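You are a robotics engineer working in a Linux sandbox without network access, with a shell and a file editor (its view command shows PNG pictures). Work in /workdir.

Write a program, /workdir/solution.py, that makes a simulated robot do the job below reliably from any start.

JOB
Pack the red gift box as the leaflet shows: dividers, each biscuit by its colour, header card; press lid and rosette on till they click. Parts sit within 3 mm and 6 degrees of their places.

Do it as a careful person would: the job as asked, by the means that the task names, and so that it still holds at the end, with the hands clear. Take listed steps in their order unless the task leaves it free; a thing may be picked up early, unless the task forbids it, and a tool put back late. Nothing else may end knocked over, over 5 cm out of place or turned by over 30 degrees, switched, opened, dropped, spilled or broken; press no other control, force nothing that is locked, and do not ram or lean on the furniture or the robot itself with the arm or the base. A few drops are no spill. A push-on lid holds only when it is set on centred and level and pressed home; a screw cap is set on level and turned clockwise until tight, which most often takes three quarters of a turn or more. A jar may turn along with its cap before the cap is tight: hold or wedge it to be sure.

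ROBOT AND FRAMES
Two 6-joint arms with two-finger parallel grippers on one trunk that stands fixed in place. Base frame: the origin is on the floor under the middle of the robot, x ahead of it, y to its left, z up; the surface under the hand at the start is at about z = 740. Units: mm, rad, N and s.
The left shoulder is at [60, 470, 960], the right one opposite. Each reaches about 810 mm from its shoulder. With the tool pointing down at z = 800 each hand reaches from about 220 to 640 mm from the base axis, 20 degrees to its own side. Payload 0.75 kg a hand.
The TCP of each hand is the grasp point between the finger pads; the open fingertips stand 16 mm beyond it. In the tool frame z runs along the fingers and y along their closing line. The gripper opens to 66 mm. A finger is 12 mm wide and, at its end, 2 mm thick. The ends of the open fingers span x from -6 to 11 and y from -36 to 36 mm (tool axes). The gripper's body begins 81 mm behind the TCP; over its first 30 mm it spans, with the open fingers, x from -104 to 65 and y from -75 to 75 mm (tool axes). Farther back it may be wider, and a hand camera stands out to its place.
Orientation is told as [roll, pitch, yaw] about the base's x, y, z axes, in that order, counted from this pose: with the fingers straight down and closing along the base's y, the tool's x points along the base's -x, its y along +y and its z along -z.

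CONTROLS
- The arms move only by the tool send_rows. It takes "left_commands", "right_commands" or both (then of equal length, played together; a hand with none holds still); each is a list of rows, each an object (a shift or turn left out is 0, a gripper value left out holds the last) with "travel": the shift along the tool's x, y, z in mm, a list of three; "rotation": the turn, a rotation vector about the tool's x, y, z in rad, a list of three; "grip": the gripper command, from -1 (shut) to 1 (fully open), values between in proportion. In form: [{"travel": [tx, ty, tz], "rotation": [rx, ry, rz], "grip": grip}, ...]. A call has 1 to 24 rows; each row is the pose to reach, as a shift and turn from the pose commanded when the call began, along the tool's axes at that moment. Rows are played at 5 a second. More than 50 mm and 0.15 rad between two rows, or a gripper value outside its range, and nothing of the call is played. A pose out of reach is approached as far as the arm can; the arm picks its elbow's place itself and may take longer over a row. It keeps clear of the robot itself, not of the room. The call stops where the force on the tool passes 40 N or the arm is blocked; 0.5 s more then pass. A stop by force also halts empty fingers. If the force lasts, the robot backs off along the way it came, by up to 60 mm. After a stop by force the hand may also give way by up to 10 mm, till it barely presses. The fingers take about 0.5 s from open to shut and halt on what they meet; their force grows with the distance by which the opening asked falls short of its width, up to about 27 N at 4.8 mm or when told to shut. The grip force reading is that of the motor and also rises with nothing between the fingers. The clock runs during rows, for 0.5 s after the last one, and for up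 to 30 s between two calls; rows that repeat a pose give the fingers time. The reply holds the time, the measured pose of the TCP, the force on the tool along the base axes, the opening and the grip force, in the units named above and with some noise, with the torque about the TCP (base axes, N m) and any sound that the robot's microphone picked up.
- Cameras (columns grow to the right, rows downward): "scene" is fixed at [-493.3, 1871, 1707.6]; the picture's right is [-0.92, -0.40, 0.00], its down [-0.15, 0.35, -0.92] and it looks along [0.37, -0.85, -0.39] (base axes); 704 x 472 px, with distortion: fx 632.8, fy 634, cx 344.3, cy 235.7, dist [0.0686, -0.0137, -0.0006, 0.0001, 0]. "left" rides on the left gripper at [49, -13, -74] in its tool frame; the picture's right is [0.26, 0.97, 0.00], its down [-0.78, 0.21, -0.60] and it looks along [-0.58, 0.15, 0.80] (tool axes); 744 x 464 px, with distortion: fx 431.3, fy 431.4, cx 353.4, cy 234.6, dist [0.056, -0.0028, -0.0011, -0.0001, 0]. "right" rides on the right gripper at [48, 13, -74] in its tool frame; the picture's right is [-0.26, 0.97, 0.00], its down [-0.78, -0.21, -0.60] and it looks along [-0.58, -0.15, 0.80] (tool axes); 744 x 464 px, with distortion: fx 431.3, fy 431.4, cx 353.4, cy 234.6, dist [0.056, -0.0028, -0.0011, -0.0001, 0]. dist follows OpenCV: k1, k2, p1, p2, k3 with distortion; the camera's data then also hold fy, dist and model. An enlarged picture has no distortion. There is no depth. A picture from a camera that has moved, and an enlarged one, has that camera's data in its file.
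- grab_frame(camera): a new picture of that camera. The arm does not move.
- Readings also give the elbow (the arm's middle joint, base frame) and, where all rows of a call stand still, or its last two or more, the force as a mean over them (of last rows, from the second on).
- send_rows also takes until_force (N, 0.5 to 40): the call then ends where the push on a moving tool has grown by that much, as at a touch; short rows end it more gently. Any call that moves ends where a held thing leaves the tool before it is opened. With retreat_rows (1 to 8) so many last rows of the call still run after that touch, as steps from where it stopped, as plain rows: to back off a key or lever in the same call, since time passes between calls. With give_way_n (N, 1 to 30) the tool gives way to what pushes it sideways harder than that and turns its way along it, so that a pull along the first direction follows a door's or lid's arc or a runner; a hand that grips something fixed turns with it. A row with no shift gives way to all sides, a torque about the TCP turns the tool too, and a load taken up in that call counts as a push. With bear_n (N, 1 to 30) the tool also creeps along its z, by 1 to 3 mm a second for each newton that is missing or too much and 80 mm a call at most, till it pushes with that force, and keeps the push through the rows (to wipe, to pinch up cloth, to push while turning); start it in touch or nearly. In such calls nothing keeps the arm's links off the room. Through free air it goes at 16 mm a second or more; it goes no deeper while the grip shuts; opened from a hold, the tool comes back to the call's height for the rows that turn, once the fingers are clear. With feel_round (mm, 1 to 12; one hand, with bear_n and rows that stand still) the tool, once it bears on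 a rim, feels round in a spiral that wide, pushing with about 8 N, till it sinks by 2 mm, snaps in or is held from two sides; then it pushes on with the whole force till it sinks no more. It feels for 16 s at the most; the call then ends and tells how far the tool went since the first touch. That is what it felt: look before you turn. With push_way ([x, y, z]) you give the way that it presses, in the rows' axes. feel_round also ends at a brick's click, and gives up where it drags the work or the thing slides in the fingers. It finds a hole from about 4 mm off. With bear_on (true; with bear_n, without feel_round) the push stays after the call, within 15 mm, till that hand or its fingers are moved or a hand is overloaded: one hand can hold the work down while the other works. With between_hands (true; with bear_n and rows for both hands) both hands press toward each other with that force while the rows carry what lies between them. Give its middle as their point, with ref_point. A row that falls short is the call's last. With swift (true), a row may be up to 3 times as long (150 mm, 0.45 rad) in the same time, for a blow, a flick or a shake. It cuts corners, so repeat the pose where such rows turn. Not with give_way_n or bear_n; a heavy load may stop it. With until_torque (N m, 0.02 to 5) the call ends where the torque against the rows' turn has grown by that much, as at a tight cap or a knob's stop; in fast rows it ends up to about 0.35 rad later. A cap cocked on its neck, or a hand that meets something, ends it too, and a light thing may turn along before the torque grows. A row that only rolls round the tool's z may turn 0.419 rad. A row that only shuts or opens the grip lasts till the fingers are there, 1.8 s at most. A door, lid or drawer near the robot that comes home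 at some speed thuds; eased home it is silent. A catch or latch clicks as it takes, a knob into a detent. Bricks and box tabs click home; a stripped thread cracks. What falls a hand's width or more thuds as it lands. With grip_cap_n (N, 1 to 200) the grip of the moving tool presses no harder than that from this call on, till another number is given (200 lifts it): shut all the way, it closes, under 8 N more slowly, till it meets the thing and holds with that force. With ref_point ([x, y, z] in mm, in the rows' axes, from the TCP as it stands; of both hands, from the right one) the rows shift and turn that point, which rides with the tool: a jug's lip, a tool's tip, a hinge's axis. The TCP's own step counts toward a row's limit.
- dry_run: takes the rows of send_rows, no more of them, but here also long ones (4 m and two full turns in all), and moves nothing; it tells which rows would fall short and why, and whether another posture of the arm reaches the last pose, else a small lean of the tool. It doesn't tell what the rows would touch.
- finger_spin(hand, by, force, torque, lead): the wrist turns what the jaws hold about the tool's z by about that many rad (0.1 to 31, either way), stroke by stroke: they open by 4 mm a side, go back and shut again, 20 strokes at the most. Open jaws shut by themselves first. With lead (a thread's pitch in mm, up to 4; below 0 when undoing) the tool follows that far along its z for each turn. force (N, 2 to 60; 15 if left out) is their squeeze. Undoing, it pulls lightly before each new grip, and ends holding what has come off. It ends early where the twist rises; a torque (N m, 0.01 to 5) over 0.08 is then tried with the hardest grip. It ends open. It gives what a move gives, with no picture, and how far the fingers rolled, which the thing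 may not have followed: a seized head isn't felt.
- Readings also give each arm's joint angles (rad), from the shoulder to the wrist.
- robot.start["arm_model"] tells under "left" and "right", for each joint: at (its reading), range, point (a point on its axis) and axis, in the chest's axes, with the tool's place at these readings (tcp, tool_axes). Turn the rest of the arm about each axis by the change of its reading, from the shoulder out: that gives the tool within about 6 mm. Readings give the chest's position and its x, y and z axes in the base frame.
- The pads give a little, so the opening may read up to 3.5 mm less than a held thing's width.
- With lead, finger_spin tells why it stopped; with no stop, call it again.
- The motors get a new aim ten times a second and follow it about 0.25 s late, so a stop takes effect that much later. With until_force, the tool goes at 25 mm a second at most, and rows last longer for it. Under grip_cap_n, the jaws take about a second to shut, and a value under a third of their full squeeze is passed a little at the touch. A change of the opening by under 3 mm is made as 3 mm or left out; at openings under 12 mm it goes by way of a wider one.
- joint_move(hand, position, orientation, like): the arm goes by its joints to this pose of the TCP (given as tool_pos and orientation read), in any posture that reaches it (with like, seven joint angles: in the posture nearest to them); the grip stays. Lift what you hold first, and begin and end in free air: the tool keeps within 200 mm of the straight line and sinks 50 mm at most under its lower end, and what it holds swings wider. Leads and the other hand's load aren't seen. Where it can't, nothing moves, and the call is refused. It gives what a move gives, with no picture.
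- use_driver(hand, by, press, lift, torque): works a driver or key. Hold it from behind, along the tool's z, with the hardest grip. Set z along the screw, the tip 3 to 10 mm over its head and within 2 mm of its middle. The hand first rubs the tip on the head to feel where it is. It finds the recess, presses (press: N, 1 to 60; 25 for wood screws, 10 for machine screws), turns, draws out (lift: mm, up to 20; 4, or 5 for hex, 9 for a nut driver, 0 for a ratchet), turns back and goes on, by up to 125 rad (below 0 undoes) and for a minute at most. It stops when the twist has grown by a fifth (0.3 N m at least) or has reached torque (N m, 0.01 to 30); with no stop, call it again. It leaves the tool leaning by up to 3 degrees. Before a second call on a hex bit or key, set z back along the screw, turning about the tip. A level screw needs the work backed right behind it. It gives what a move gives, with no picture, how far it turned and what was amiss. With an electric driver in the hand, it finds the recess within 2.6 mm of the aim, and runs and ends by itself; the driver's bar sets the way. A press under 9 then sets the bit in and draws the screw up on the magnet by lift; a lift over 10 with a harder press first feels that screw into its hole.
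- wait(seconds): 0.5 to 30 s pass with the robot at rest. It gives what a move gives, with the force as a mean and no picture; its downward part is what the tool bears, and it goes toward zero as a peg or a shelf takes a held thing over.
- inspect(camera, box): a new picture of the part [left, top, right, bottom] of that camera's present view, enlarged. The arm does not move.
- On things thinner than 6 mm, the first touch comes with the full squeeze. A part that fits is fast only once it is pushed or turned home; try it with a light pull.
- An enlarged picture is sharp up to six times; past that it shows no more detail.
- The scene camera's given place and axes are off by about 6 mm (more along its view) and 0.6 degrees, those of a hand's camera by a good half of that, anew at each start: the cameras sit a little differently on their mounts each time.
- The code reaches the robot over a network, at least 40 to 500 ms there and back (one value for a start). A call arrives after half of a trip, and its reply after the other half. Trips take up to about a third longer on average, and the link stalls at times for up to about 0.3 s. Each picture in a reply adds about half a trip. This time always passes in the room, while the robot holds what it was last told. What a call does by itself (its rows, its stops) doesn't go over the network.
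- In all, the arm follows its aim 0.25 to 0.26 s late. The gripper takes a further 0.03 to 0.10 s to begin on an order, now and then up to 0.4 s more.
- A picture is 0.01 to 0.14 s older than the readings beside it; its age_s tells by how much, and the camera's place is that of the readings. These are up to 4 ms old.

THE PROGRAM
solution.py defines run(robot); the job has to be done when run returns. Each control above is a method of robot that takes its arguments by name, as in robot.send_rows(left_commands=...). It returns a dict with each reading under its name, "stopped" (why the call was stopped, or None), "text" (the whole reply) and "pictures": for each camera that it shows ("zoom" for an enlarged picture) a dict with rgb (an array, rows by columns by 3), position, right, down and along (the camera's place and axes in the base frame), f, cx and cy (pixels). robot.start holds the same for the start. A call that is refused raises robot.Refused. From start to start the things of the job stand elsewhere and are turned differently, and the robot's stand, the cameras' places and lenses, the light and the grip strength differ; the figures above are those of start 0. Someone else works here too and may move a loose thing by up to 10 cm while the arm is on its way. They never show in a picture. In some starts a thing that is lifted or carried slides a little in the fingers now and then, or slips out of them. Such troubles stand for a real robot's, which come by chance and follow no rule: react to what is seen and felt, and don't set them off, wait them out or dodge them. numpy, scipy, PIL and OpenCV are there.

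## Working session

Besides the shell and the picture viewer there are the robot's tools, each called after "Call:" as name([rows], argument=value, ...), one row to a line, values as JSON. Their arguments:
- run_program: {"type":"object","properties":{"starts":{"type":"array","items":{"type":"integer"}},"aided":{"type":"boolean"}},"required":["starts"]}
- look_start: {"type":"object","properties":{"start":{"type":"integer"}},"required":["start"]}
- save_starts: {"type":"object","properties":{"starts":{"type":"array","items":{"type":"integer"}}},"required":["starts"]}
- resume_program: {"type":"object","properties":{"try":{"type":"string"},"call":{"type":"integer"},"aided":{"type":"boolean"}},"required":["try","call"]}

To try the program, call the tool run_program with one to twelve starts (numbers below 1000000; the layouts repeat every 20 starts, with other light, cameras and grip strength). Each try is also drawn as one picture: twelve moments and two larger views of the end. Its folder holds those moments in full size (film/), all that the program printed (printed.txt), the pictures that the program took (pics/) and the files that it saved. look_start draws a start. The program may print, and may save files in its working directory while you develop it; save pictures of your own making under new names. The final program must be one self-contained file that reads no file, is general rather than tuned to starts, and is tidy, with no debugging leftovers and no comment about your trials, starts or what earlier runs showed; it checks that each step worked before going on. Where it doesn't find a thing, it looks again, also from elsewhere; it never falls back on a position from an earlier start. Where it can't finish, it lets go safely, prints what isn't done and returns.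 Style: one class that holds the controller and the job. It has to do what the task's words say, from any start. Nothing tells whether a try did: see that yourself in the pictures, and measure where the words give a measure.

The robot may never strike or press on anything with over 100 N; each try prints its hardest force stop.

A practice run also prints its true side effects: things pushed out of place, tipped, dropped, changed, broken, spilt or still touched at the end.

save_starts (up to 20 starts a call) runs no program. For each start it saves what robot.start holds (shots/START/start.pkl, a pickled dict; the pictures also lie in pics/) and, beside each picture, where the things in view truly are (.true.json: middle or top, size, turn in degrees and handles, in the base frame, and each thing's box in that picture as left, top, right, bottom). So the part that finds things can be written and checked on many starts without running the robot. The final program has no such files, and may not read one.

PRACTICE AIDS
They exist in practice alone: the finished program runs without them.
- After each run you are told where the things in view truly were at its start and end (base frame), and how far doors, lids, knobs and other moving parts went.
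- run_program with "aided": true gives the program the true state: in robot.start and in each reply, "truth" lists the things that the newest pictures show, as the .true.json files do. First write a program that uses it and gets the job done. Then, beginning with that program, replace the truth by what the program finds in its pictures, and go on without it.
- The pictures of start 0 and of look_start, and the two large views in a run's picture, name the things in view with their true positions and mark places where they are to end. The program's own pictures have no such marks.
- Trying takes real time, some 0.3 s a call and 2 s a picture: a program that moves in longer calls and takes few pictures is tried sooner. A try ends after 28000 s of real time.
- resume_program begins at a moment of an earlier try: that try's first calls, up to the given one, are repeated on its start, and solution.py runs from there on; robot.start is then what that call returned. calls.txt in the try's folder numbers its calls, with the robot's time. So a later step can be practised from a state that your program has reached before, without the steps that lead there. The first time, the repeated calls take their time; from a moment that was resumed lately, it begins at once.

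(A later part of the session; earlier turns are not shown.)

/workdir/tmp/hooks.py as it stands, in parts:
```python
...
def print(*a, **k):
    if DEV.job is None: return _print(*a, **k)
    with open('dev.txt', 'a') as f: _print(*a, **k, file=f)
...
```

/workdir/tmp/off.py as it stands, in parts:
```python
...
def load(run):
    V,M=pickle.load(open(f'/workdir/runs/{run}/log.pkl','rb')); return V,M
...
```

```bash
cd /workdir && cat src/job4.py; grep -n "BISCUIT_PLAY\|^BISCUIT\b" -A0 solution.py; sed -n '/^BISCUIT = /,/^[A-Z]/p' solution.py; cat tmp/hooks.py; cat tmp/drift2.py
```

```text
    # ------------------------------------------------------------ the job

    def stopovers(self, kind):
        """Poses at which a part can go from one hand to the other: in the air for a divider, else on a bare spot."""
        if kind in FLAT:
            return [self.box() @ meeting for meeting in MEETINGS if kind in DIVIDERS]
        depth, swing = self.box()[0, 3] - 135, (0.6, 0.2, 0.9)[self.surveys % 3]
        views = [self.overlook(arm, (depth, arm.side * 60), arm.side * swing, 0.33) for arm in self.arms]
        spots = bare_spots([view for view in views if view], ((depth + 35, 0), (130, 220)), kind.half[0] + 9)
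        blocks = self.obstacles()[1:]
        return [pose((*spot[:2], TABLE + kind.half[2])) for spot in spots
                if clearance(spot[None], blocks) > kind.half[0] + 15 and clearance(spot[None] + 70 * Z, blocks) > 40]

    def easiest(self, things, target, extra=0.0):
        plan = cheapest(self.plan(thing, self.where(thing), target, self.arms) for thing in things)
        if plan:
            plan.cost += extra
        return plan

    def relay(self, things, stopover, place):
        """A plan by which one hand brings a part to the stopover for the other to take it to the place; or None."""
        first = self.easiest(things, stopover)
        if first is None:
            return None
        source = self.box() @ first.place
        giver = self.joints_for(first.arm, source @ first.grasp @ inverse(TIPS)) if in_air(stopover) else None
        second = self.plan(first.thing, source, self.box() @ place, [self.other(first.arm)], giver)
        if second is None:
            return None
        if in_air(stopover):
            first.meeting, first.place, first.cost = first.place, place, first.cost - first.thing.kind.offer[0][1]
        first.cost = max(first.cost, second.cost) + RELAY
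        return first

    def choose(self, step):
        """The easiest plan that takes a loose part to the step's place, or on its way there; or None."""
        things = self.candidates(step)
        things = [thing for thing in things if thing.packed and distance(thing.pose, step.place) < 24] or things
        plan = cheapest(self.easiest(things, self.box() @ leaned(step.place, lean), lean_cost(lean))
                        for lean in (CARD_LEANS if step.kind is CARD else [0.0]))
        if things and (plan is None or plan.cost > EASY + (step.kind is not SHORT) * RELAY):
            relays = filter(None, (self.relay(things, stopover, step.place) for stopover in self.stopovers(step.kind)))
            plan = cheapest([plan, *itertools.islice(relays, 9)])
        return plan

    def deliver(self, plan):
        """Sets the held part at the plan's place."""
        if plan.meeting is not None:
            self.hand_over(plan)
        if not self.in_box(self.box() @ plan.place):
            self.set_down(plan.arm, plan.place)
        elif plan.thing.kind in DIVIDERS:
            self.insert(plan.arm, plan.place)
        elif plan.thing.kind is BISCUIT:
            self.lower(plan.arm, plan.place)
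        elif plan.thing.kind is CARD:
            self.tuck(plan.arm, plan.place)
        else:
            self.press_on(plan.arm, plan.place)

    def attempt(self, action, *arguments):
        """Tells whether the action went well."""
        try:
            action(*arguments)
            return True
        except (RuntimeError, self.robot.Refused) as trouble:
            print(f"Trouble: {trouble}")
            return False

    def carry_out(self, plan):
        """Tells whether the part got to the plan's place. One that cannot be set there is put back, unless flat."""
        thing = plan.thing
        if self.attempt(self.pick, plan) and self.attempt(self.deliver, plan):
            return True
        for tries in range(1, 5):
            self.failures.append(plan)
            self.withdraw(plan.arm, 20.0)
            if not (thing.arm and self.attempt(self.check_grip, thing.arm)):
                return False
            if tries > 2 and thing.kind not in FLAT:
                self.set_down(thing.arm, inverse(self.box()) @ plan.source)
                return False
            if self.attempt(self.deliver, plan):
                return True
        if thing.arm:
            raise RuntimeError(f"the {thing.kind.name} could not be set down")
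        return False

    def accomplish(self, step):
        for _ in range(10):
            self.search()
            if step.thing is not None:
                return
            plan = self.choose(step)
            if plan is None:
                self.survey()
            elif self.carry_out(plan) and distance(plan.place, step.place) < 15:
                step.thing = plan.thing
                return
        raise RuntimeError(f"no {step.name} could be brought to its place")

    def pack(self):
        self.prepare()
        while self.surveys < 3 and not self.all_found():
            self.survey()
        biscuits = [step for step in self.steps if step.kind is BISCUIT]
        for step in self.steps:
            self.accomplish(step)
            if step is biscuits[-1]:
                for side in (1, -1):
                    self.attempt(self.centre_biscuits, [each for each in biscuits if side * each.place[1, 3] > 0])

    def let_go(self, arm):
        """Lowers what the hand holds till it touches, and opens the fingers."""
        rows = [{"travel": (-depth * self.tool(arm)[2, :3]).tolist()} for depth in np.linspace(5, 120, 24)]
        self.send(arm, rows, until_force=4)
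        arm.stopped = True
        self.release(arm, arm.held.kind.opening)
        self.withdraw(arm)

    def work(self):
        """Does the job as far as it can be done, and takes the hands clear."""
        self.attempt(self.pack)
        for arm in self.arms:
            if arm.held:
                self.attempt(self.let_go, arm)
            self.attempt(self.park, arm)
        undone = [step.name for step in self.steps if step.thing is None]
        print("Not done: " + ", ".join(undone) if undone else "The box is packed.")
691:BISCUIT = Record(
--
724:BISCUIT_PLAY = 1.9
--
1906:            steps = [step for step in steps if id(step.thing) not in seen or np.linalg.norm(shift(step)) > BISCUIT_PLAY]
BISCUIT = Record(
    name="biscuit", half=(18.5, 18.5, 8.0), rest=12.0, margin=0.0, outline=biscuit_outline, spot=spot_biscuits,
    loose=(6, 6, 0.3, 1e-3, 1e-3, 1e-3), gripped=(3, 0.3, 1.5, 1e-3, 1e-3, 1e-3),
    seated=(3, 3, 0.1, 1e-3, 1e-3, 1e-3), taken=ALL_ROUND, set=DIAGONALS,
    grasps=grasps(-1.0, [0], TILTS, [0]),
    width=37.0, opening=52.0, parting=42.0, squeeze=4, poised=[pose(29 * Z)], entry=34.0)
CARD = Record(


# ======== development hooks
import io, pickle, time, traceback, os, sys
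np.set_printoptions(precision=2, suppress=True, linewidth=200)
DEV = Record(n=0, calls=0, views=[], job=None, t=0.0, truth=None, quiet=False)
_print = print
def yaw_of(frame): return np.arctan2(frame[1, 0] - frame[0, 1], frame[0, 0] + frame[1, 1])
def print(*a, **k):
    if DEV.job is None: return _print(*a, **k)
    with open('dev.txt', 'a') as f: _print(*a, **k, file=f)
def draw(view, res=None):
    im = np.clip(view.rgb, 0, 255).astype(np.uint8)[:, :, ::-1].copy()
    for i, (v, outline, placed) in enumerate(res.items if res else []):
        if v is not view: continue
        for e in outline(inverse(placed)[:3, 3]):
            for p in project(v, carry(placed, e.points)):
                if abs(p).max() < 3000: cv2.circle(im, tuple(int(a) for a in p * 8), 6, (255, 255, 0), -1, cv2.LINE_AA, 3)
        for p, e in zip(res.matches[i].pixels, res.errors[i]):
            cv2.circle(im, tuple(int(a) for a in p * 8), 9, (0, 255, 0) if abs(e) < 1.2 else (255, 0, 255), -1, cv2.LINE_AA, 3)
    return im[::-1, ::-1]
_fit = fit
def fit(*a, **k):
    r = _fit(*a, **k)
    vs = []
    for v, _, _ in r.items:
        if not any(v is w for w in vs): vs.append(v)
    f = sys._getframe(1); who = f.f_code.co_name + '<' + f.f_back.f_code.co_name
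    if DEV.job is not None:
        for v in vs: cv2.imwrite('fit_%03d.jpg' % v.n, draw(v, r), [1, 85])
    DEV.fit = 'v%s %d/%d rest %d/%d s%.0f' % (getattr(vs[0], 'n', -1), r.hits[:len(vs),0].sum(), r.expected[:len(vs),0].sum(), r.hits[len(vs):,0].sum(), r.expected[len(vs):,0].sum(), r.strain) + ' %d%%' % (100*np.min((r.hits[:len(vs)].sum(0)+1.5)/(r.expected[:len(vs)].sum(0)+1e-3)))
    if not DEV.quiet and not who.startswith('sight<') and not who.endswith('overlook'): print('   fit', who, DEV.fit)
    return r
class Spy:
    def __init__(s, robot): s._r = robot; s.start = robot.start; s.Refused = robot.Refused
    def __getattr__(s, name):
        def call(**k):
            r = getattr(s._r, name)(**k); DEV.calls += 1; DEV.t = r.get('t', DEV.t)
            if r.get('truth'): DEV.truth = r['truth']
            DEV.last = r
            if r.get('stopped') or any(w in r['text'].lower() for w in ('sound', 'click', 'thud', 'short', 'hear')): print('   call', DEV.calls, name, 'stopped:', r.get('stopped'), '|', ' '.join(l for l in r['text'].splitlines() if not l.startswith(('left_', 'right_', 'chest', 't:')))[:300])
            return r
        return call
_snap = GiftBoxPacker.snap
def snap(self, arm, *a, **k):
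    v = _snap(self, arm, *a, **k); v.n = DEV.n; DEV.n += 1
    if DEV.job is not None:
        cv2.imwrite('view_%03d.png' % v.n, np.clip(v.rgb / arm.balance, 0, 255).round().astype(np.uint8)[:, :, ::-1])
        DEV.views.append(dict(n=v.n, arm=arm.name, joints=v.joints, gap=v.gap, focal=v.focal, centre=v.centre, balance=arm.balance, camera=v.camera,
                              call=DEV.calls, who=sys._getframe(1).f_code.co_name, truth=DEV.truth, state=dump(self)))
    return v
GiftBoxPacker.snap = snap
def wrap(name, after):
    f = getattr(GiftBoxPacker, name, None)
    if f is None: return
    def g(self, *a, **k):
        c = DEV.calls; r = f(self, *a, **k)
        if DEV.job is not None: after(self, r, DEV.calls - c, *a, **k)
        return r
    setattr(GiftBoxPacker, name, g)
def six(d): return '[%.1f %.1f %.1f | %.1f %.1f %.1f]' % (*d[:3], *np.degrees(d[3:]))
def force(arm): return np.round(DEV.last.get(arm.name + '_ft_force', [0, 0, 0]), 0)
if 1: wrap('settle', lambda s, r, n, arm, goal, *a, **k: print('   settle', n, r, six(difference(s.tool(arm), goal))))
wrap('slide', lambda s, r, n, arm, goal, *a, **k: print('   slide', r, six(difference(s.tool(arm), goal)), force(arm), 'gap %.1f' % arm.gap, 'call', DEV.calls))
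wrap('sight', lambda s, r, n, t, *a, **k: print('   sight', r, DEV.fit, 'in box', six(six_of(inverse(s.box()) @ s.where(t))), 'in hand ' + six(difference(t.pose, inverse(DEV.plan.grasp))) if t.arm and hasattr(DEV, 'plan') else ''))
_pick = GiftBoxPacker.pick
def pick(self, plan):
    DEV.plan = plan; g = plan.grasp
    print('PICK', plan.thing.kind.name, plan.thing.colour, plan.arm.name, 'cost %.1f' % plan.cost, 'at', plan.source[:2, 3], 'MEET' if plan.meeting is not None else '', 'to', plan.place[:3, 3], 'offset', g[1, 3], 'tilt %.2f' % np.arccos(-g[2, 2]), 'call', DEV.calls, 'view', DEV.n)
    return _pick(self, plan)
GiftBoxPacker.pick = pick
def show(job):
    B = inverse(job.box())
    print('box', job.box()[:2, 3], 'leaflet', (B @ job.leaflet)[:2, 3], '%.0f' % np.degrees(yaw_of(B @ job.leaflet)))
    print(' '.join('%s(%.0f %.0f %.0f)' % (t.colour or t.kind.name[:5], *job.where(t)[:2, 3], np.degrees(yaw_of(job.where(t)))) for t in job.things))
def dump(job):
    d = {k: v for k, v in vars(job).items() if k not in ('robot', 'album') and not callable(v)}
    lens = [(a.lens.rgb, a.lens.free) for a in job.arms]
    for a in job.arms: a.lens.rgb = a.lens.free = None
    try:
        f = io.BytesIO(); p = pickle.Pickler(f); p.persistent_id = lambda o: o.name if any(o is k for k in KINDS) else None
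        p.dump(d); return f.getvalue()
    finally:
        for a, l in zip(job.arms, lens): a.lens.rgb, a.lens.free = l
def restore(job, blob):
    u = pickle.Unpickler(io.BytesIO(blob)); u.persistent_load = lambda n: [k for k in KINDS if k.name == n][0]
    job.clicks = 0; job.failures = []; job.lost = []; vars(job).update(u.load()); job.album = []
    old = getattr(job, 'steps', []); job.steps = leaflet_steps()
    for a, b in zip(old, job.steps):
        b.thing = getattr(a, 'thing', None)
        if getattr(a, 'done', False): b.thing = min((t for t in job.things if t.packed and t.kind is b.kind), key=lambda t: np.linalg.norm((t.pose - b.place)[:3, 3]))
    for a in job.arms: a.lens.rgb = np.zeros((464, 744, 3), np.uint8); a.load = 0.0
wrap('note', lambda s, r, n, *a: show(s))
wrap('sinks', lambda s, r, n, arm, place, stage: print('   SINKS', stage[0], r, 'height %.1f' % s.height(arm.held, place)))
_close = GiftBoxPacker.close_on
def close_on(self, plan):
    DEV.plan = plan; g = plan.grasp
    if plan.thing.arm: print('TAKE', plan.arm.name, 'cost %.1f' % plan.cost, 'offset', g[1, 3], 'tilt %.2f' % np.arccos(-g[2, 2]), 'call', DEV.calls, 'view', DEV.n)
    return _close(self, plan)
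GiftBoxPacker.close_on = close_on
def examined(s, r, n, things):
    for t in things:
        st = min(s.steps, key=lambda st: np.linalg.norm((st.place - t.pose)[:3, 3]) + 99 * (st.kind is not t.kind))
        print('   EXAM', t.colour or t.kind.name, any(t is u for u in r), six(difference(t.pose, st.place)), true_miss(s, t, st.place))
wrap('examine', examined)
wrap('stroke', lambda s, r, n, t, p, shift: print('   STROKE', t.colour, shift, n))
wrap('way_in', lambda s, r, n, *a: print('   WAY', r))
wrap('nudge', lambda s, r, n, arm, p, shift: print('   nudge', shift, six(six_of(inverse(s.box()) @ s.where(arm.held))), force(arm)))
_press = GiftBoxPacker.press
def press(self, arm, tool):
    T0, play, n = tool @ TIPS, self.play, DEV.calls; o = []
    def spy(a, c):
        r = play(a, c); o.append('%s%s' % (np.round(difference(self.tool(arm) @ TIPS, T0)[:3], 1), force(arm))); return r
    self.play = spy
    try: _press(self, arm, tool)
    finally: del self.play
    print('   PRESS', DEV.calls - n, force(arm), 'tilt %.2f' % np.arccos(-T0[2, 2]), *o)
GiftBoxPacker.press = press
wrap('leave', lambda s, r, n, arm, t, place: print('   LEFT', t.colour or t.kind.name, True, six(difference(t.pose, place)), true_miss(s, t, place)))
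def steps(job, upto=99):
    for i, step in enumerate(job.steps[:upto]):
        if step.thing is None: job.accomplish(step); mark(job, 'step%d' % i)
MARKS = {}
def mark(job, name):
    MARKS[name] = (DEV.calls, dump(job)); print('== mark', name, 'call', DEV.calls, 't %.0f' % DEV.t, 'view', DEV.n, 'cpu %.0f' % time.process_time())
def dev_run(robot, body, resume=None):
    if resume:
        job = GiftBoxPacker.__new__(GiftBoxPacker); job.robot = Spy(robot)
        DEV.calls, blob = pickle.load(open('/workdir/runs/%s/log.pkl' % resume[0], 'rb'))[1][resume[1]]; restore(job, blob); DEV.job = job
    else: job = DEV.job = GiftBoxPacker(Spy(robot))
    try: body(job)
    except Exception as e: print(''.join('  %s:%d\n' % (f.name, f.lineno) for f in traceback.extract_tb(e.__traceback__)), repr(e)); _print('EXC', repr(e)[:150])
    MARKS['end'] = (DEV.calls, dump(job))
    pickle.dump((DEV.views, MARKS), open('log.pkl', 'wb'))
    print('calls', DEV.calls, 'views', DEV.n, 'cpu %.0f' % time.process_time())

def true_box():
    T = DEV.truth or []
    T = T.get('things', T) if isinstance(T, dict) else T
    D = [t for t in T if 'divider' in t['name'] and abs(t['centre'][2] - 758) < 1.5]
    B = DEV.job.box(); E = []
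    for t in D:
        p = carry(inverse(B), t['centre'])[:2]
        if np.abs(p).max() > 70: continue
        q = np.array([np.sign(p[0]) * 24, 0] if 'long' in t['name'] else [0, np.round(p[1] / 48) * 48]); E.append(p - q)
    return T, B, (np.mean(E, 0) if len(E) > 2 else None)
def true_miss(job, thing, place):
    T, B, e = true_box()
    C = [carry(inverse(B), t['centre']) - place[:3, 3] for t in T if thing.kind.name in t['name'] and 'centre' in t]
    if e is None or not C: return ''
    c = min(C, key=np.linalg.norm) - np.r_[e, 0]
    return 'TRUE [%.1f %.1f %.1f] %.1f' % (*c, np.linalg.norm(c))
_acc = GiftBoxPacker.accomplish
def accomplish(self, step):
    i = [s is step for s in self.steps].index(True)
    if i == 0 and 'surveyed' not in MARKS: mark(self, 'surveyed')
    if step.thing is None: _acc(self, step); mark(self, 'step%d' % i)
GiftBoxPacker.accomplish = accomplish
def resumed(job):
    job.prepare = lambda: None
    job.all_found = lambda: True
    job.work()
def auto(robot, cases):
    def off(case):
        job = GiftBoxPacker.__new__(GiftBoxPacker); restore(job, pickle.load(open('/workdir/runs/%s/log.pkl' % case[0], 'rb'))[1][case[1]][1])
        return sum(np.linalg.norm((forward(a, a.joints) - read_pose(robot.start, a.name))[:3, 3]) for a in job.arms)
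    case = min(cases, key=off); _print(case[:2], 'off %.1f' % off(case))
    dev_run(robot, case[2], case[:2])
def upto(n):
    def body(job):
        for step in job.steps[:n + 1]: job.accomplish(step)
        for arm in job.arms: job.park(arm)
    return body
def centring(job):
    biscuits = [step for step in job.steps if step.kind is BISCUIT]
    for side in (1, -1): job.attempt(job.centre_biscuits, [each for each in biscuits if side * each.place[1, 3] > 0])
def slips(job, cases):
    """cases: {step index: (dx, dy, rise)}: the part is let fall from there on its first delivery into the box"""
    deliver = job.deliver
    def dropping(plan):
        i = next(i for i, s in enumerate(job.steps) if s.thing is None)
        if i in cases and plan.meeting is None and job.in_box(job.box() @ plan.place):
            dx, dy, rise = cases.pop(i); arm = plan.arm
            job.go(arm, job.goal(arm, pose((dx, dy, 0)) @ plan.place, max(rise, HOVER)))
            if rise < HOVER: job.slide(arm, job.goal(arm, pose((dx, dy, 0)) @ plan.place, rise)); job.settle(arm, job.goal(arm, pose((dx, dy, 0)) @ plan.place, rise))
            job.set_opening(arm, plan.thing.kind.opening); job.set_opening(arm, plan.thing.kind.opening); arm.gap = 0.0
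            print('SLIP', i, dx, dy, rise)
            job.grips, real = (lambda *a: False), job.grips
            try: job.withdraw(arm, 20.0); job.check_grip(arm)
            finally: del job.grips
        deliver(plan)
    job.deliver = dropping
import sys,glob,pickle,re,numpy as np
exec(open('tmp/drift.py').read().split("if __name__")[0])
for pat in sys.argv[1:]:
    for d in sorted(glob.glob('runs/%s*'%pat)):
        try: V,M=pickle.load(open(d+'/log.pkl','rb'))
        except: continue
        if 'step19' not in M: continue
        txt=open(d+'/dev.txt').read()
        R=[(v['call'],row(v['truth'] or [])) for v in V]; R=[(c,r) for c,r in R if r and r[1]>=10]
        def at(c0):
            x=[r for c,r in R if c<=c0]; return x[-1] if x else None
        snaps=[int(x) for x in re.findall(r'call (\d+) .*heard: snap',txt)]
        pts=[at(M['step17'][0]) if 'step17' in M else None,at(M['step18'][0]) if 'step18' in M else None,at(snaps[-1]-1),at(10**9)]
        s=d[5:]+' '
        for a,b in zip(pts,pts[1:]):
            s+=' | box %4.1f %4.1f bis %4.1f %4.1f'%(*(b[0]-a[0]),*(b[2]-a[2])) if a and b else ' | %27s'%'-'
        print(s,'max %.1f'%pts[-1][3],' '.join(re.findall(r'PRESS (\d \[.*?\])',txt)),re.findall(r'PICK rosette None (\w+)',txt)[-1])
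```

```bash
cd /workdir && cat tmp/off.py; cut -c1-150 runs/062_start2021/calls.txt | awk 'NR%25==1' | head -50; ls runs/062_start2021/pics | wc -l; ls runs/062_start2021/pics | tail -5
```

```text
# offline helpers: load a dev run
import subprocess,glob,json
_p=['geo','vis','things','arm']+sorted(f[13:-3] for f in glob.glob('/workdir/src/job*.py'))
exec(compile(''.join(open(f'/workdir/src/{p}.py').read() for p in _p)+open('/workdir/tmp/hooks.py').read(),'lib','exec'))
_d=open('/workdir/tmp/dev.py').read()
exec(_d[_d.index('def sheet'):_d.index('def views_of')]); exec(_d[_d.index('def ortho'):_d.index('def box_model')])
def load(run):
    V,M=pickle.load(open(f'/workdir/runs/{run}/log.pkl','rb')); return V,M
def job_at(blob):
    job=GiftBoxPacker.__new__(GiftBoxPacker); restore(job,blob); job.album=[]; return job
def get_view(run,d,job):
    rgb=cv2.imread(f'/workdir/runs/{run}/view_%03d.png'%d['n'])[:,:,::-1].astype(np.float32)*np.float32(d['balance']); rgb=np.minimum(rgb,np.float32(255*min(d['balance'])))
    v=Record(rgb=rgb,focal=d['focal'],centre=d['centre'],arm=getattr(job,d['arm']),joints=d['joints'],gap=d['gap'],n=d['n'],camera=d['camera'])
    v.free=free_of_robot(v,[carry(inverse(job.mount(v.arm)),(FINGER+v.gap/2*Y)*(1,s,1)) for s in (1,-1)]); return v
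def move_to(job,v):
    r={}
    for a in job.arms:
        T=forward(a,v.joints if a is v.arm else a.joints); r[a.name+'_tool_pos']=T[:3,3]; r[a.name+'_orientation']=Rotation.from_matrix(T[:3,:3]@DOWN).as_euler('xyz'); r[a.name+'_ft_force']=[0,0,0]; r[a.name+'_finger_gap']=v.gap if a is v.arm else a.gap
    job.take(r); v.camera=job.camera(v)
def album(run,first=4):
    V,M=load(run); job=job_at(V[4]['state']); out=[]; seen={'left':0,'right':0}; q=DEV.quiet; DEV.quiet=True
    for d in V[4:]:
        v=get_view(run,d,job); move_to(job,v)
        if d['n']==4: job.box_guess=spot_box([v])[0]
        seen[d['arm']]+=job.sight_box(v,(25,16,10,6,3,1.5,1) if seen[d['arm']]<3 else (12,8,4,2,1)); v.camera=job.camera(v); out.append(v)
    st=job.state.copy()
    for a in job.arms: st[a.flex]=0
    for v in out: v.camera=job.camera(v,st)
    DEV.quiet=q
    return job,[v for v in out if v.n>=first],V
def up(im): return np.clip(im,0,255).astype(np.uint8).transpose(1,0,2)[::-1,::-1,::-1].copy()
1 0.9 s joint_move
26 49.1 s send_rows
51 97.1 s send_rows
76 144.1 s inspect
101 195.9 s send_rows
126 239.6 s send_rows
151 287.0 s inspect
176 332.2 s inspect
201 374.5 s send_rows
226 414.5 s send_rows
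251 457.1 s send_rows
276 506.9 s inspect
301 551.0 s send_rows
326 619.2 s send_rows
351 678.8 s send_rows
376 756.4 s send_rows
401 807.0 s send_rows
426 851.2 s send_rows
451 896.7 s send_rows
476 972.2 s inspect
501 1014.8 s inspect
526 1095.5 s send_rows
551 1136.9 s send_rows
576 1191.5 s send_rows
601 1250.7 s inspect
626 1302.0 s send_rows
651 1360.0 s inspect
676 1422.3 s send_rows
701 1471.3 s inspect
726 1533.7 s inspect
751 1590.5 s inspect
776 1638.8 s inspect
801 1686.1 s inspect
826 1734.8 s send_rows
851 1772.2 s send_rows
522
911_zoom.png
923_zoom.json
923_zoom.png
924_zoom.json
924_zoom.png
```

```bash
cd /workdir && cat > tmp/cs.py <<'EOF'
import sys,glob,cv2,numpy as np
run,a,b=sys.argv[1],int(sys.argv[2]),int(sys.argv[3])
P=[p for p in sorted(glob.glob('runs/%s/pics/*.png'%run)) if a<=int(p.split('/')[-1].split('_')[0])<=b]
ims=[]
for p in P:
    im=cv2.resize(cv2.imread(p)[::-1,::-1],(266,166)); cv2.putText(im,p.split('/')[-1][:-4],(4,14),0,0.5,(0,255,255),2); ims.append(im)
while len(ims)%6: ims.append(0*ims[0])
cv2.imwrite('tmp/a.jpg',np.vstack([np.hstack(ims[i:i+6]) for i in range(0,len(ims),6)]),[1,85]); print(len(P))
EOF
python tmp/cs.py 062_start2021 660 800; cat runs/062_start2021/pics/924_zoom.json | head -c 900
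```

```text
31
{"position": [398.0, -120.3, 941.3], "right": [-0.2789, 0.9602, 0.003], "down": [0.7788, 0.2245, 0.5857], "along": [0.5619, 0.1657, -0.8105], "f": 452.3, "cx": 351.8, "cy": 241.6, "age_s": 0.02}
```

View /workdir/tmp/a.jpg

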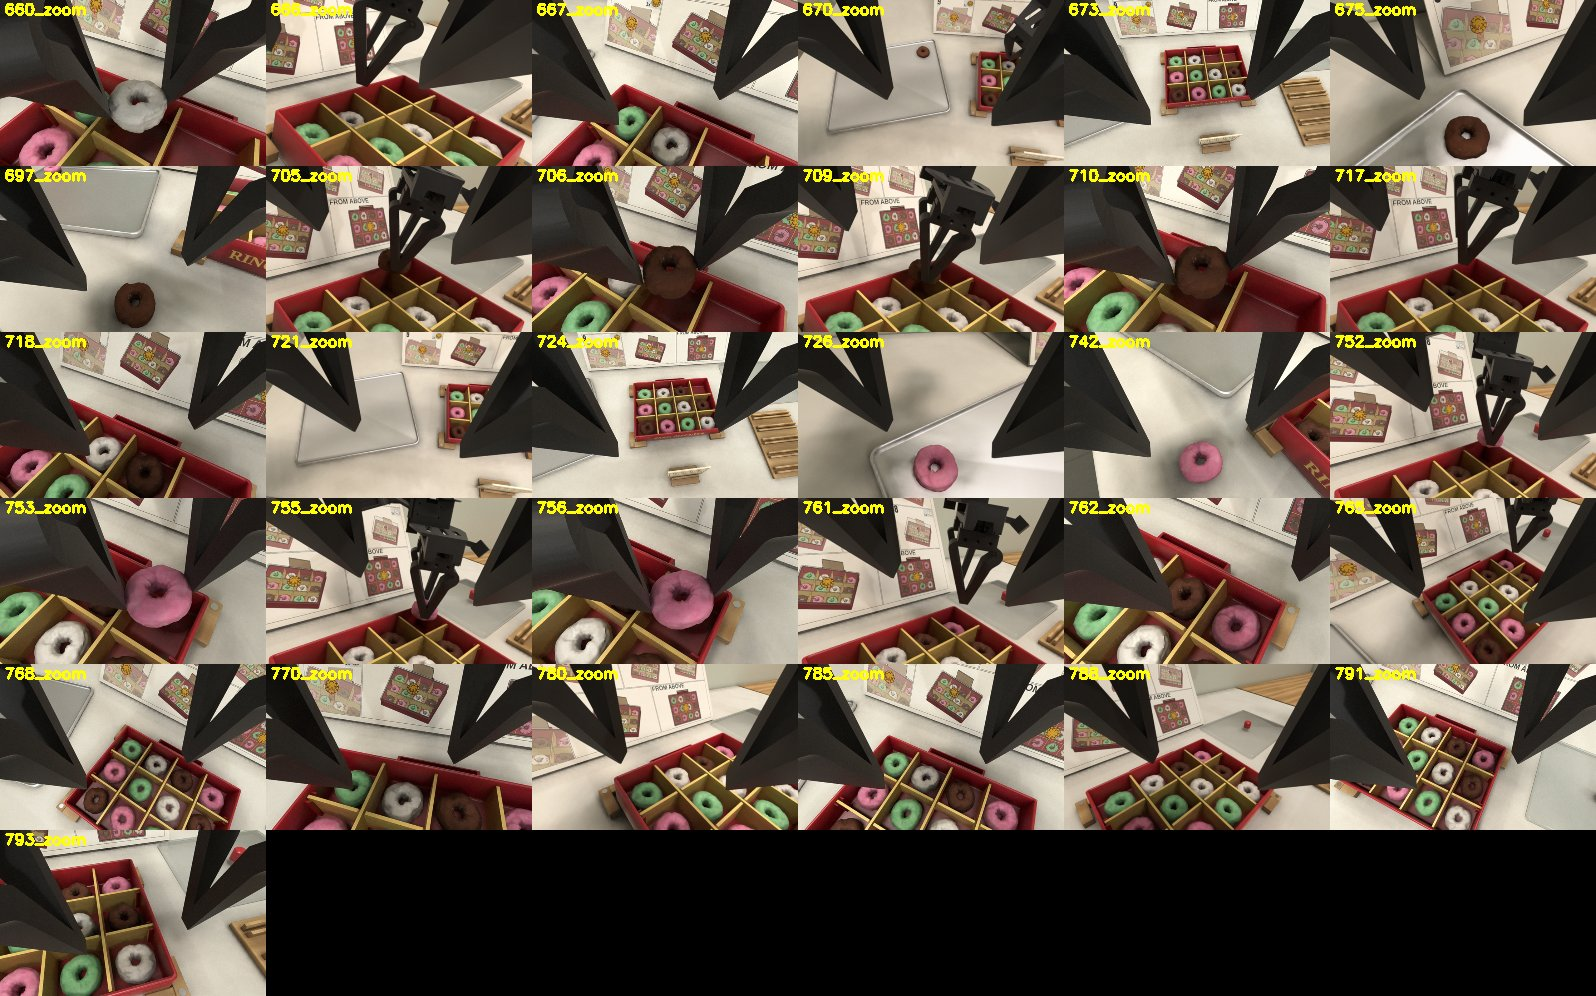

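```bash
cd /workdir && python - <<'EOF'
import cv2,numpy as np
ims=[cv2.imread('runs/062_start2021/pics/%s_zoom.png'%n)[::-1,::-1] for n in (765,768,770,780,785,924)]
cv2.imwrite('tmp/a.jpg',np.vstack([np.hstack(ims[i:i+2]) for i in (0,2,4)]),[1,92])
EOF
sed -n '/^def spot_hole/,/^def grasps/p' solution.py; sed -n '/^def biscuit_outline/,/^def lid_outline/p' solution.py; sed -n '/    def vantage/,/    def bearing/p' solution.py;  sed -n '/    def attend(/,/    def overlook/p' solution.py
```

```text
def spot_hole(views, place):
    """The middle of a biscuit that lies near this place, by the shade in its hole; or None."""
    points = level_grid((place[:2], (20, 20)), place[2] - TABLE + 5.5, 0.4)
    radius = np.linalg.norm(points[..., :2] - place[:2], axis=-1)
    hole, ring = radius < 5, np.abs(radius - 9.5) < 2.5
    kernel = ring / ring.sum() - hole / hole.sum()
    scores = [cv2.filter2D(np.log(np.minimum(rgb[..., 1], np.median(rgb[ring, 1])) + 10), -1, kernel)
              for rgb, counts in (plan_view(view, points) for view in views) if counts[radius < 15].mean() > 0.95]
    score = np.mean(scores, 0) * (radius < 8) if scores else 0 * radius
    return np.r_[points[np.unravel_index(score.argmax(), score.shape)][:2], place[2]] if score.max() > 0.2 else None


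# ---------------------------------------------------------------- kinds of parts

def grasps(height, offsets, tilts, yaws, cost=0.0):
def biscuit_outline(thing, eye):
    """In the box, the lower half is lost in shadow."""
    return turned(eye, BISCUIT_RINGS[:1 if thing.packed else 2], ICING_EDGES[thing.colour], 0.8)


def lid_outline(thing, eye):
    def vantage(self, arm, target, away, azimuth, slant, aside=0.45, alone=False):
        """A tool pose whose camera sees the target about this far away, at this azimuth and slant from the vertical.

        The target appears aside of the fingers' direction by that angle. An arm that looks alone sends the other away.
        """
        body, blocks = self.body(arm), self.obstacles(arm.held)
        eye = self.mount(arm)[:3, 3]
        options = itertools.product((0, 0.25, -0.25, 0.5, -0.5, 0.9, -0.9, 1.4, -1.4),
                                    (0, 0.15, -0.15, 0.3, -0.3, 0.5, 0.7), (1, 1.15, 1.35, 1.6))
        for swing, lean, scale in sorted(options, key=lambda o: o[0] ** 2 + 4 * o[1] ** 2 + 3 * (o[2] - 1) ** 2):
            axes = hand_axes(azimuth + swing, slant + lean - aside)
            ahead = eye * (1, 0, 1) + scale * away * np.array([-np.sin(aside), 0, np.cos(aside)])
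            tool = pose(target - axes @ ahead, axes)
            joints = self.joints_for(arm, tool, 1.5 * SPARE)
            sight_line = np.linspace(carry(tool, eye), target, 16)[:-5]
            if joints is not None and (alone or self.apart(arm, joints, body) > 30) \
                    and clearance(carry(tool, body), blocks) > 30 and clearance(sight_line, blocks) > 20:
                return tool
        return None

    def bearing(self, arm, place):
    def attend(self, thing, spread):
        """Takes a thing's pose into the belief, with this doubt about it."""
        self.focus = thing
        self.doubt[THING_STATE] = self.doubt[:, THING_STATE] = 0
        self.doubt[THING_STATE, THING_STATE] = np.diag(np.square(spread))

    def attend_held(self, thing, share=1.0):
        """Attends to a part that hangs freely in the fingers: they centre it, and lay a flat one into their plane."""
        normal = thing.pose[:3, 0]
        align = turn(np.cross(normal, Y) * np.sign(normal[1]) * (thing.kind in FLAT))
        thing.pose = pose(thing.pose[:3, 3] * (1, 0, 1), align @ thing.pose[:3, :3])
        self.attend(thing, np.multiply(thing.kind.gripped, (share, 1, share, 1, share, 1)))

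    def outline(self, thing):
        """A thing's outline, without what walls and dividers hide and without yellow before yellow."""
        frame, walls = self.where(thing), self.walls()
        dividers = [block(self.where(other), np.add(other.kind.half, 2.0)) for other in self.things
                    if other is not thing and other.kind in DIVIDERS]

        def visible(eye):
            edges = thing.kind.outline(thing, eye)
            rays = carry(frame, eye), carry(frame, np.vstack([edge.points for edge in edges]))
            hidden = crossed(*rays, walls, -3.0) | crossed(*rays, dividers, 200.0 if thing.kind in DIVIDERS else -3.0)
            for edge, part in zip(edges, np.split(hidden, np.cumsum([len(edge.points) for edge in edges]))):
                thin(edge, ~part)
            return edges
        return visible

    def sight(self, thing, views, reaches, guesses=()):
        """Corrects the belief by the outlines of a thing, the box and its fittings. Tells whether the thing was seen.

        The guesses are changes of the thing's pose that are tried where it is not seen as expected.
        Less is asked of the clear lid where it is watched over the box.
        """
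        shown = [thing] + [other for other in self.things
                           if other is not thing and other.packed and other.kind in FITTINGS]
        plain = 0.6 if thing.kind is LID and len(views) > 1 else 1.0

        def layout(state):
            frames = [self.where(other, state) for other in shown] + [self.box(state)]
            cameras = [inverse(self.camera(view, state)) for view in views]
            return [(view, outline, into @ frame)
                    for outline, frame in zip(outlines, frames) for view, into in zip(views, cameras)]

        for guess in (np.zeros(6), *guesses):
            self.state[THING_STATE] = guess
            outlines = [self.outline(other) for other in shown] + [box_outline]
            result = fit(layout, self.state, self.doubt, reaches)
            hits, expected = result.hits[:len(views)].sum(0), plain * result.expected[:len(views)].sum(0)
            if hits[0] >= max(15, 0.45 * expected[0]) and np.all(hits >= 0.35 * expected - 1.5) and result.strain < 70:
                self.adopt(result)
                return True
        self.state[THING_STATE] = 0
        return False

    def overlook(self, arm, place, swing=0.0, aside=0.45):
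```

View /workdir/tmp/a.jpg

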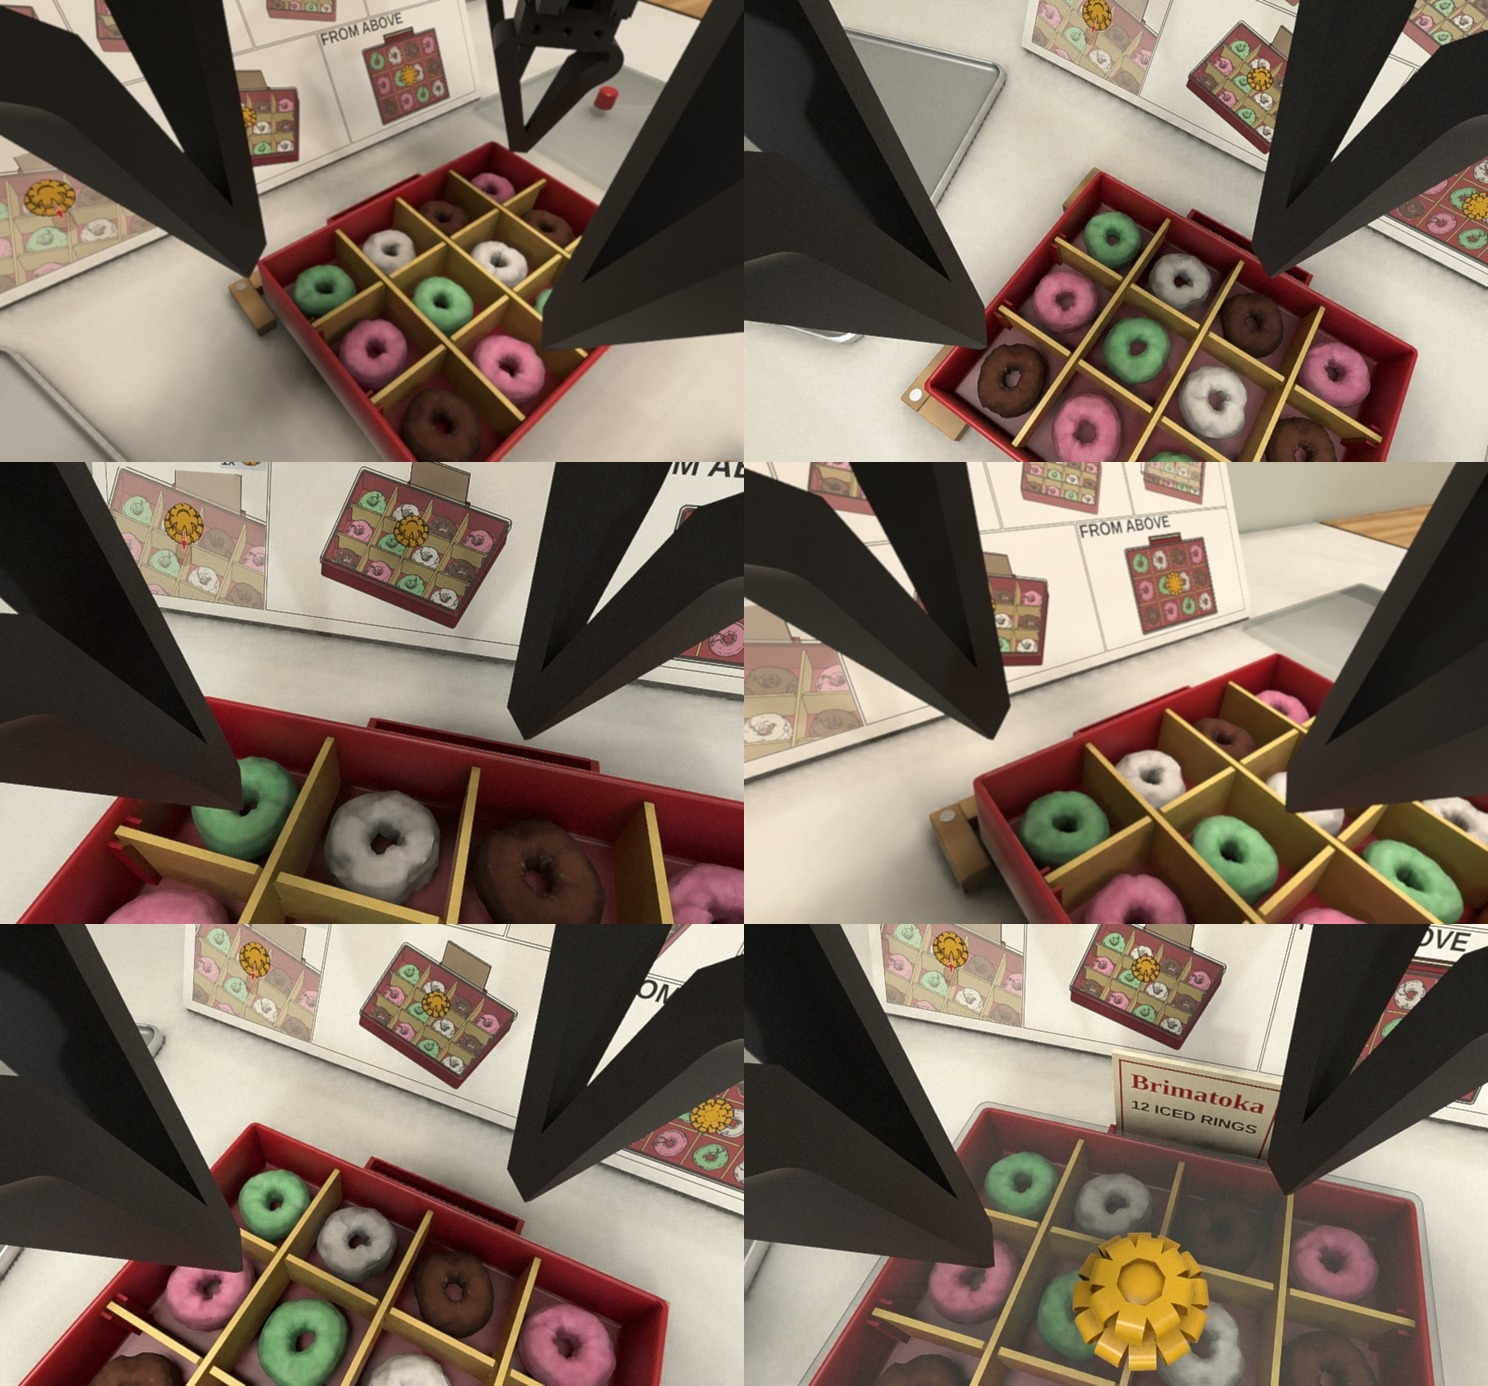

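```bash
cd /workdir && ls runs | sed 's/_start.*//' | sort | uniq -c | tail -22 | tr '\n' ' '; cat > tmp/exam.py <<'EOF'
import re,glob,sys,numpy as np
R=[]
for pat in sys.argv[1:]:
  for d in sorted(glob.glob('runs/%s*/dev.txt'%pat)):
    for l in open(d):
        m=re.match(r'\s+EXAM (pink|green|white|brown) True \[(\S+) (\S+) .*TRUE \[(\S+) (\S+) ',l)
        if m and np.hypot(float(m[4]),float(m[5]))<10: R.append((m[1],*map(float,m.groups()[1:])))
A=np.array([r[1:] for r in R]); C=np.array([r[0] for r in R]); E=A[:,:2]-A[:,2:]
print(len(A),'err mean',E.mean(0).round(2),'std',E.std(0).round(2),'true std',A[:,2:].std(0).round(2))
for c in set(C): print(c,(C==c).sum(),E[C==c].mean(0).round(2),E[C==c].std(0).round(2),np.sort(np.hypot(*E[C==c].T))[-4:].round(1))
m=np.hypot(*A[:,:2].T); t=np.hypot(*A[:,2:].T)
for lo,hi in ((0,.8),(.8,1.2),(1.2,1.5),(1.5,1.9),(1.9,2.5),(2.5,9)): k=(m>=lo)&(m<hi); print(lo,hi,k.sum(),np.sort(t[k])[-6:].round(1),t[k].mean().round(2))
EOF
python tmp/exam.py 05 061; grep -h -B1 -A12 "STROKE" runs/061*/dev.txt | grep "STROKE\|EXAM" | head -60
```

```text
      8 038       1 039       6 040       1 041       6 042       8 043       6 047       2 048      10 049       1 050       1 051       1 052       1 053      12 054      12 055       2 056       1 057       1 058       1 059       1 060      12 061      12 062 316 err mean [-0.22 -0.18] std [0.63 0.6 ] true std [0.83 0.85]
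green 82 [-0.15 -0.21] [0.65 0.59] [1.7 1.8 2.  2.2]
pink 68 [-0.11 -0.24] [0.6  0.53] [1.6 1.6 1.7 1.7]
brown 83 [-0.28 -0.11] [0.64 0.59] [1.7 1.7 1.7 1.8]
white 83 [-0.31 -0.17] [0.6  0.66] [1.7 1.8 1.9 2. ]
0 0.8 126 [1.4 1.4 1.5 1.6 1.7 2.5] 0.77
0.8 1.2 76 [1.7 1.7 1.8 1.8 1.8 2.3] 0.91
1.2 1.5 55 [2.1 2.2 2.2 2.2 2.2 2.4] 1.28
1.5 1.9 32 [2.  2.2 2.3 2.7 3.  3. ] 1.43
1.9 2.5 21 [1.8 2.  2.1 2.5 2.5 2.6] 1.52
2.5 9 6 [1.4 1.8 1.9 2.2 2.4 2.8] 2.09
   STROKE pink [-1.23  1.92 -0.  ] 14
   EXAM pink True [0.4 -1.1 0.0 | -0.0 0.0 0.0] TRUE [0.4 -1.6 0.0] 1.6
   STROKE brown [-0.33  1.92  0.  ] 11
   STROKE pink [-0.23  1.97  0.  ] 18
   EXAM brown True [-0.8 0.8 -0.0 | -0.0 0.0 0.0] TRUE [0.6 1.7 0.0] 1.8
   EXAM pink True [-0.1 1.7 -0.0 | 0.0 0.0 -0.0] TRUE [-0.0 2.7 0.0] 2.7
   STROKE brown [ 2.97 -0.86 -0.  ] 9
   EXAM white False [-2.1 -0.7 0.0 | 0.0 -0.0 -45.0] TRUE [-0.5 -0.1 0.0] 0.5
   EXAM brown True [-1.8 0.6 0.0 | -0.0 0.0 -0.0] TRUE [-0.8 0.5 0.0] 1.0
   EXAM white True [-1.3 0.1 0.0 | 0.0 -0.0 -45.0] TRUE [-0.5 -0.1 0.0] 0.5
   STROKE white [2.22 0.79 0.  ] 12
   EXAM white True [0.1 0.4 -0.0 | -0.0 0.0 -0.0] TRUE [0.5 -0.4 0.0] 0.6
   STROKE pink [-0.71  2.33  0.  ] 16
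   EXAM pink True [0.0 -1.1 -0.0 | -0.0 0.0 -0.0] TRUE [-0.3 -48.2 0.0] 48.2
   STROKE pink [-0.5  2.7  0. ] 11
   STROKE green [1.25 1.48 0.  ] 17
   EXAM pink True [1.6 1.2 -0.0 | -0.0 0.0 -0.0] TRUE [1.2 1.2 0.0] 1.7
   EXAM green True [-2.5 -1.6 -0.0 | -0.0 0.0 -0.0] TRUE [-1.8 -0.6 0.0] 2.0
   STROKE pink [-1.61 -1.17  0.  ] 15
   STROKE green [2.52 1.63 0.  ] 14
   EXAM pink True [2.2 -2.1 0.0 | 0.0 0.0 0.0] TRUE [1.1 -0.8 0.0] 1.4
   EXAM green True [-0.8 -1.3 -0.0 | -0.0 0.0 0.0] TRUE [-0.9 -0.6 0.0] 1.1
   STROKE pink [-2.17  2.12 -0.  ] 15
   EXAM pink True [2.0 -2.1 -0.0 | 0.0 -0.0 -0.0] TRUE [2.1 -0.8 0.0] 2.2
   STROKE pink [-2.02  2.13  0.  ] 8
   EXAM pink True [0.8 0.1 -0.0 | -0.0 -0.0 -0.0] TRUE [0.1 0.2 0.0] 0.2
   STROKE white [1.93 0.05 0.  ] 12
   EXAM white True [0.4 -0.3 -0.0 | 0.0 0.0 -45.0] TRUE [1.7 -0.4 0.0] 1.7
   EXAM white True [-0.1 0.3 -0.0 | -0.0 0.0 -0.0] TRUE [0.1 0.2 0.0] 0.2
```

```bash
cd /workdir && nproc && sed -n '/^def fit(/,/^# -----/p' solution.py | head -70; grep -n "BISCUIT_RINGS\|ICING_EDGES" solution.py | head -3; sed -n '/^def colours_at/,/^def blobs/p' solution.py; sed -n '/    def snap/,/    def vantage/p' solution.py; sed -n '/    def loosen_box/,/    def calibrate_camera/p' solution.py; sed -n '/    def sight_box/,/    def find_box/p' solution.py; python - <<'EOF'
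import pickle
V,M=pickle.load(open('/workdir/runs/061_start87/log.pkl','rb'))
print([ (v['n'],v['arm']) for v in V if v['who']=='examine']); print([t for t in V[-1]['truth'] if 'bisc' in t['name']][0])
EOF
```

```text
2
def fit(layout, mean, doubt, reaches, start=None):
    """Finds the unknowns that lay outlines on pictures.

    layout(unknowns) lists (view, outline, the outline's pose in that camera's frame). The unknowns are
    expected about the mean with the covariance doubt; reaches are the search widths in mm, round by round.
    For each outline the result counts the points expected and hit: all of them, and those that face x, y and z.
    """
    root, count = np.linalg.cholesky(doubt), len(mean)
    state = np.zeros(count) if start is None else np.linalg.solve(root, start - mean)
    information, items = np.eye(count), layout(mean + root @ state)
    for index, reach in enumerate(reaches):
        if index == 0 or reach > 4:
            nearby = [layout(mean + root @ (state + step)) for step in 1e-3 * np.eye(count)]
            motions = [np.column_stack([small_twist(near[i][2] @ inverse(placed)) / 1e-3 for near in nearby])
                       for i, (_, _, placed) in enumerate(items)]
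        matches = [find_edges(view, outline(inverse(placed)[:3, 3]), placed, reach) for view, outline, placed in items]
        for share in (0.6, 0.3, 0.15):
            information, pull = np.eye(count), state.copy()
            for (view, _, placed), match, motion in zip(items, matches, motions):
                error, slope = misses(view, match, placed)
                scale = np.maximum(max(share * match.width, 0.6), 2 * match.rough)
                crowd = 1 + np.bincount(match.group)[match.group] / 4.0
                weight = 1 / (1 + (error / scale) ** 2) ** 2 / (crowd * np.maximum(0.25, 0.3 * scale) ** 2)
                slope = slope @ motion
                information += slope.T @ (slope * weight[:, None])
                pull += slope.T @ (weight * error)
            state = state - np.linalg.solve(information, pull)
            items = layout(mean + root @ state)
    errors = [misses(view, match, placed)[0] for (view, _, placed), match in zip(items, matches)]
    hits = np.array([(np.abs(error) < max(1.2, 0.4 * match.width) + match.rough) @ match.facing
                     for error, match in zip(errors, matches)])
    return Record(values=mean + root @ state, doubt=root @ np.linalg.solve(information, root.T), items=items,
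                  matches=matches, errors=errors, hits=hits, expected=np.array([m.expected for m in matches]),
                  strain=float(state @ state))


# ---------------------------------------------------------------- the things
385:ICING_EDGES = {colour: white_edge if test is is_white else icing_edge(test) for colour, test in ICINGS.items()}
388:BISCUIT_RINGS = [(12.4, 2.5, 5.8), (11.5, -1.4, 6.7)]
452:    return turned(eye, BISCUIT_RINGS[:1 if thing.packed else 2], ICING_EDGES[thing.colour], 0.8)
def colours_at(view, points):
    """The colours that a picture shows at these points, and where they count."""
    seen = carry(inverse(view.camera), points)
    pixels = np.clip(project(view, seen), -100, 2000)
    return sample(view.rgb, pixels), (seen[..., 2] > 20) & (sample(view.free, pixels) > 0.99)


def level_grid(area, height, cell=CELL):
    """Points over an area, given as its middle and half its size: rows run along y, columns along x."""
    xs, ys = (middle + np.arange(-half, half + cell / 2, cell) for middle, half in zip(*area))
    return np.stack(np.broadcast_arrays(xs[None], ys[:, None], TABLE + height), -1)


def plan_view(view, points):
    """The picture laid on a level grid. It counts where the camera looks down on it steeply enough."""
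    rgb, counts = colours_at(view, points)
    rays = view.camera[:3, 3] - points
    return rgb, counts & (np.hypot(rays[..., 0], rays[..., 1]) < 1.7 * rays[..., 2])


def blobs(views, area, heights, test, share=0.7):
    def snap(self, arm, points=None):
        """A picture of the hand's camera; with points, enlarged on them."""
        height, width = arm.lens.rgb.shape[:2]
        frame = np.array([0, 0, width, height])
        if points is not None:
            pixels = project(arm.lens, carry(inverse(self.tool(arm) @ self.mount(arm)), points))
            low, high = (np.clip(bound, 0, frame[2:]) for bound in (pixels.min(0), pixels.max(0)))
            size = frame[2:] * np.clip(np.max((high - low + 30) / frame[2:]), 0.3, 1.0)
            corner = np.clip((low + high - size) / 2, 0, frame[2:] - size)
            frame = np.r_[corner, corner + size]
        reply = self.robot.inspect(camera=arm.name, box=[int(value) for value in frame])
        fingers = [carry(inverse(self.mount(arm)), (FINGER + arm.gap / 2 * Y) * (1, side, 1)) for side in (1, -1)]
        view = make_view(reply["pictures"]["zoom"], arm.balance, fingers)
        view.arm, view.joints, view.gap = arm, arm.joints, arm.gap
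        view.camera = self.tool(arm) @ self.mount(arm)
        return view

    def camera(self, view, state=None):
        return self.tool(view.arm, view.joints, state) @ self.mount(view.arm, state)

    def vantage(self, arm, target, away, azimuth, slant, aside=0.45, alone=False):
    def loosen_box(self):
        """The box has some play between its blocks, so a touch may move it."""
        self.doubt[BOX_STATE, BOX_STATE] += np.diag(np.square((1.0, 1.0, 0.006)))

    def adopt(self, result):
        self.state, self.doubt = result.values, result.doubt
        thing, change = self.focus, twist(self.state[THING_STATE])
        if thing is not None:
            thing.pose = change @ thing.pose if thing.arm else thing.pose @ change
        self.state[THING_STATE] = 0

    # ------------------------------------------------------------ calibration

    def calibrate_camera(self, arm):
    def sight_box(self, view, reaches):
        """Corrects the belief by the box's outline in a picture. Tells whether it was seen."""
        result = fit(lambda state: [(view, box_outline, inverse(self.camera(view, state)) @ self.box(state))],
                     self.state, self.doubt, reaches)
        seen = result.hits[0, 0] > max(50, 0.45 * result.expected[0, 0]) and result.strain < 60
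        if seen:
            self.adopt(result)
            view.camera = self.camera(view)
        return seen

    def find_box(self):
[(198, 'left'), (199, 'right'), (202, 'left'), (203, 'right'), (204, 'left'), (205, 'right')]
{'name': 'iced biscuit', 'centre': [444.0, 69.0, 752.0], 'size': [37.0, 37.0, 16.0], 'yaw': -165.0, 'tilt': 0, 'foot_top_z': [744.0, 760.0]}
```

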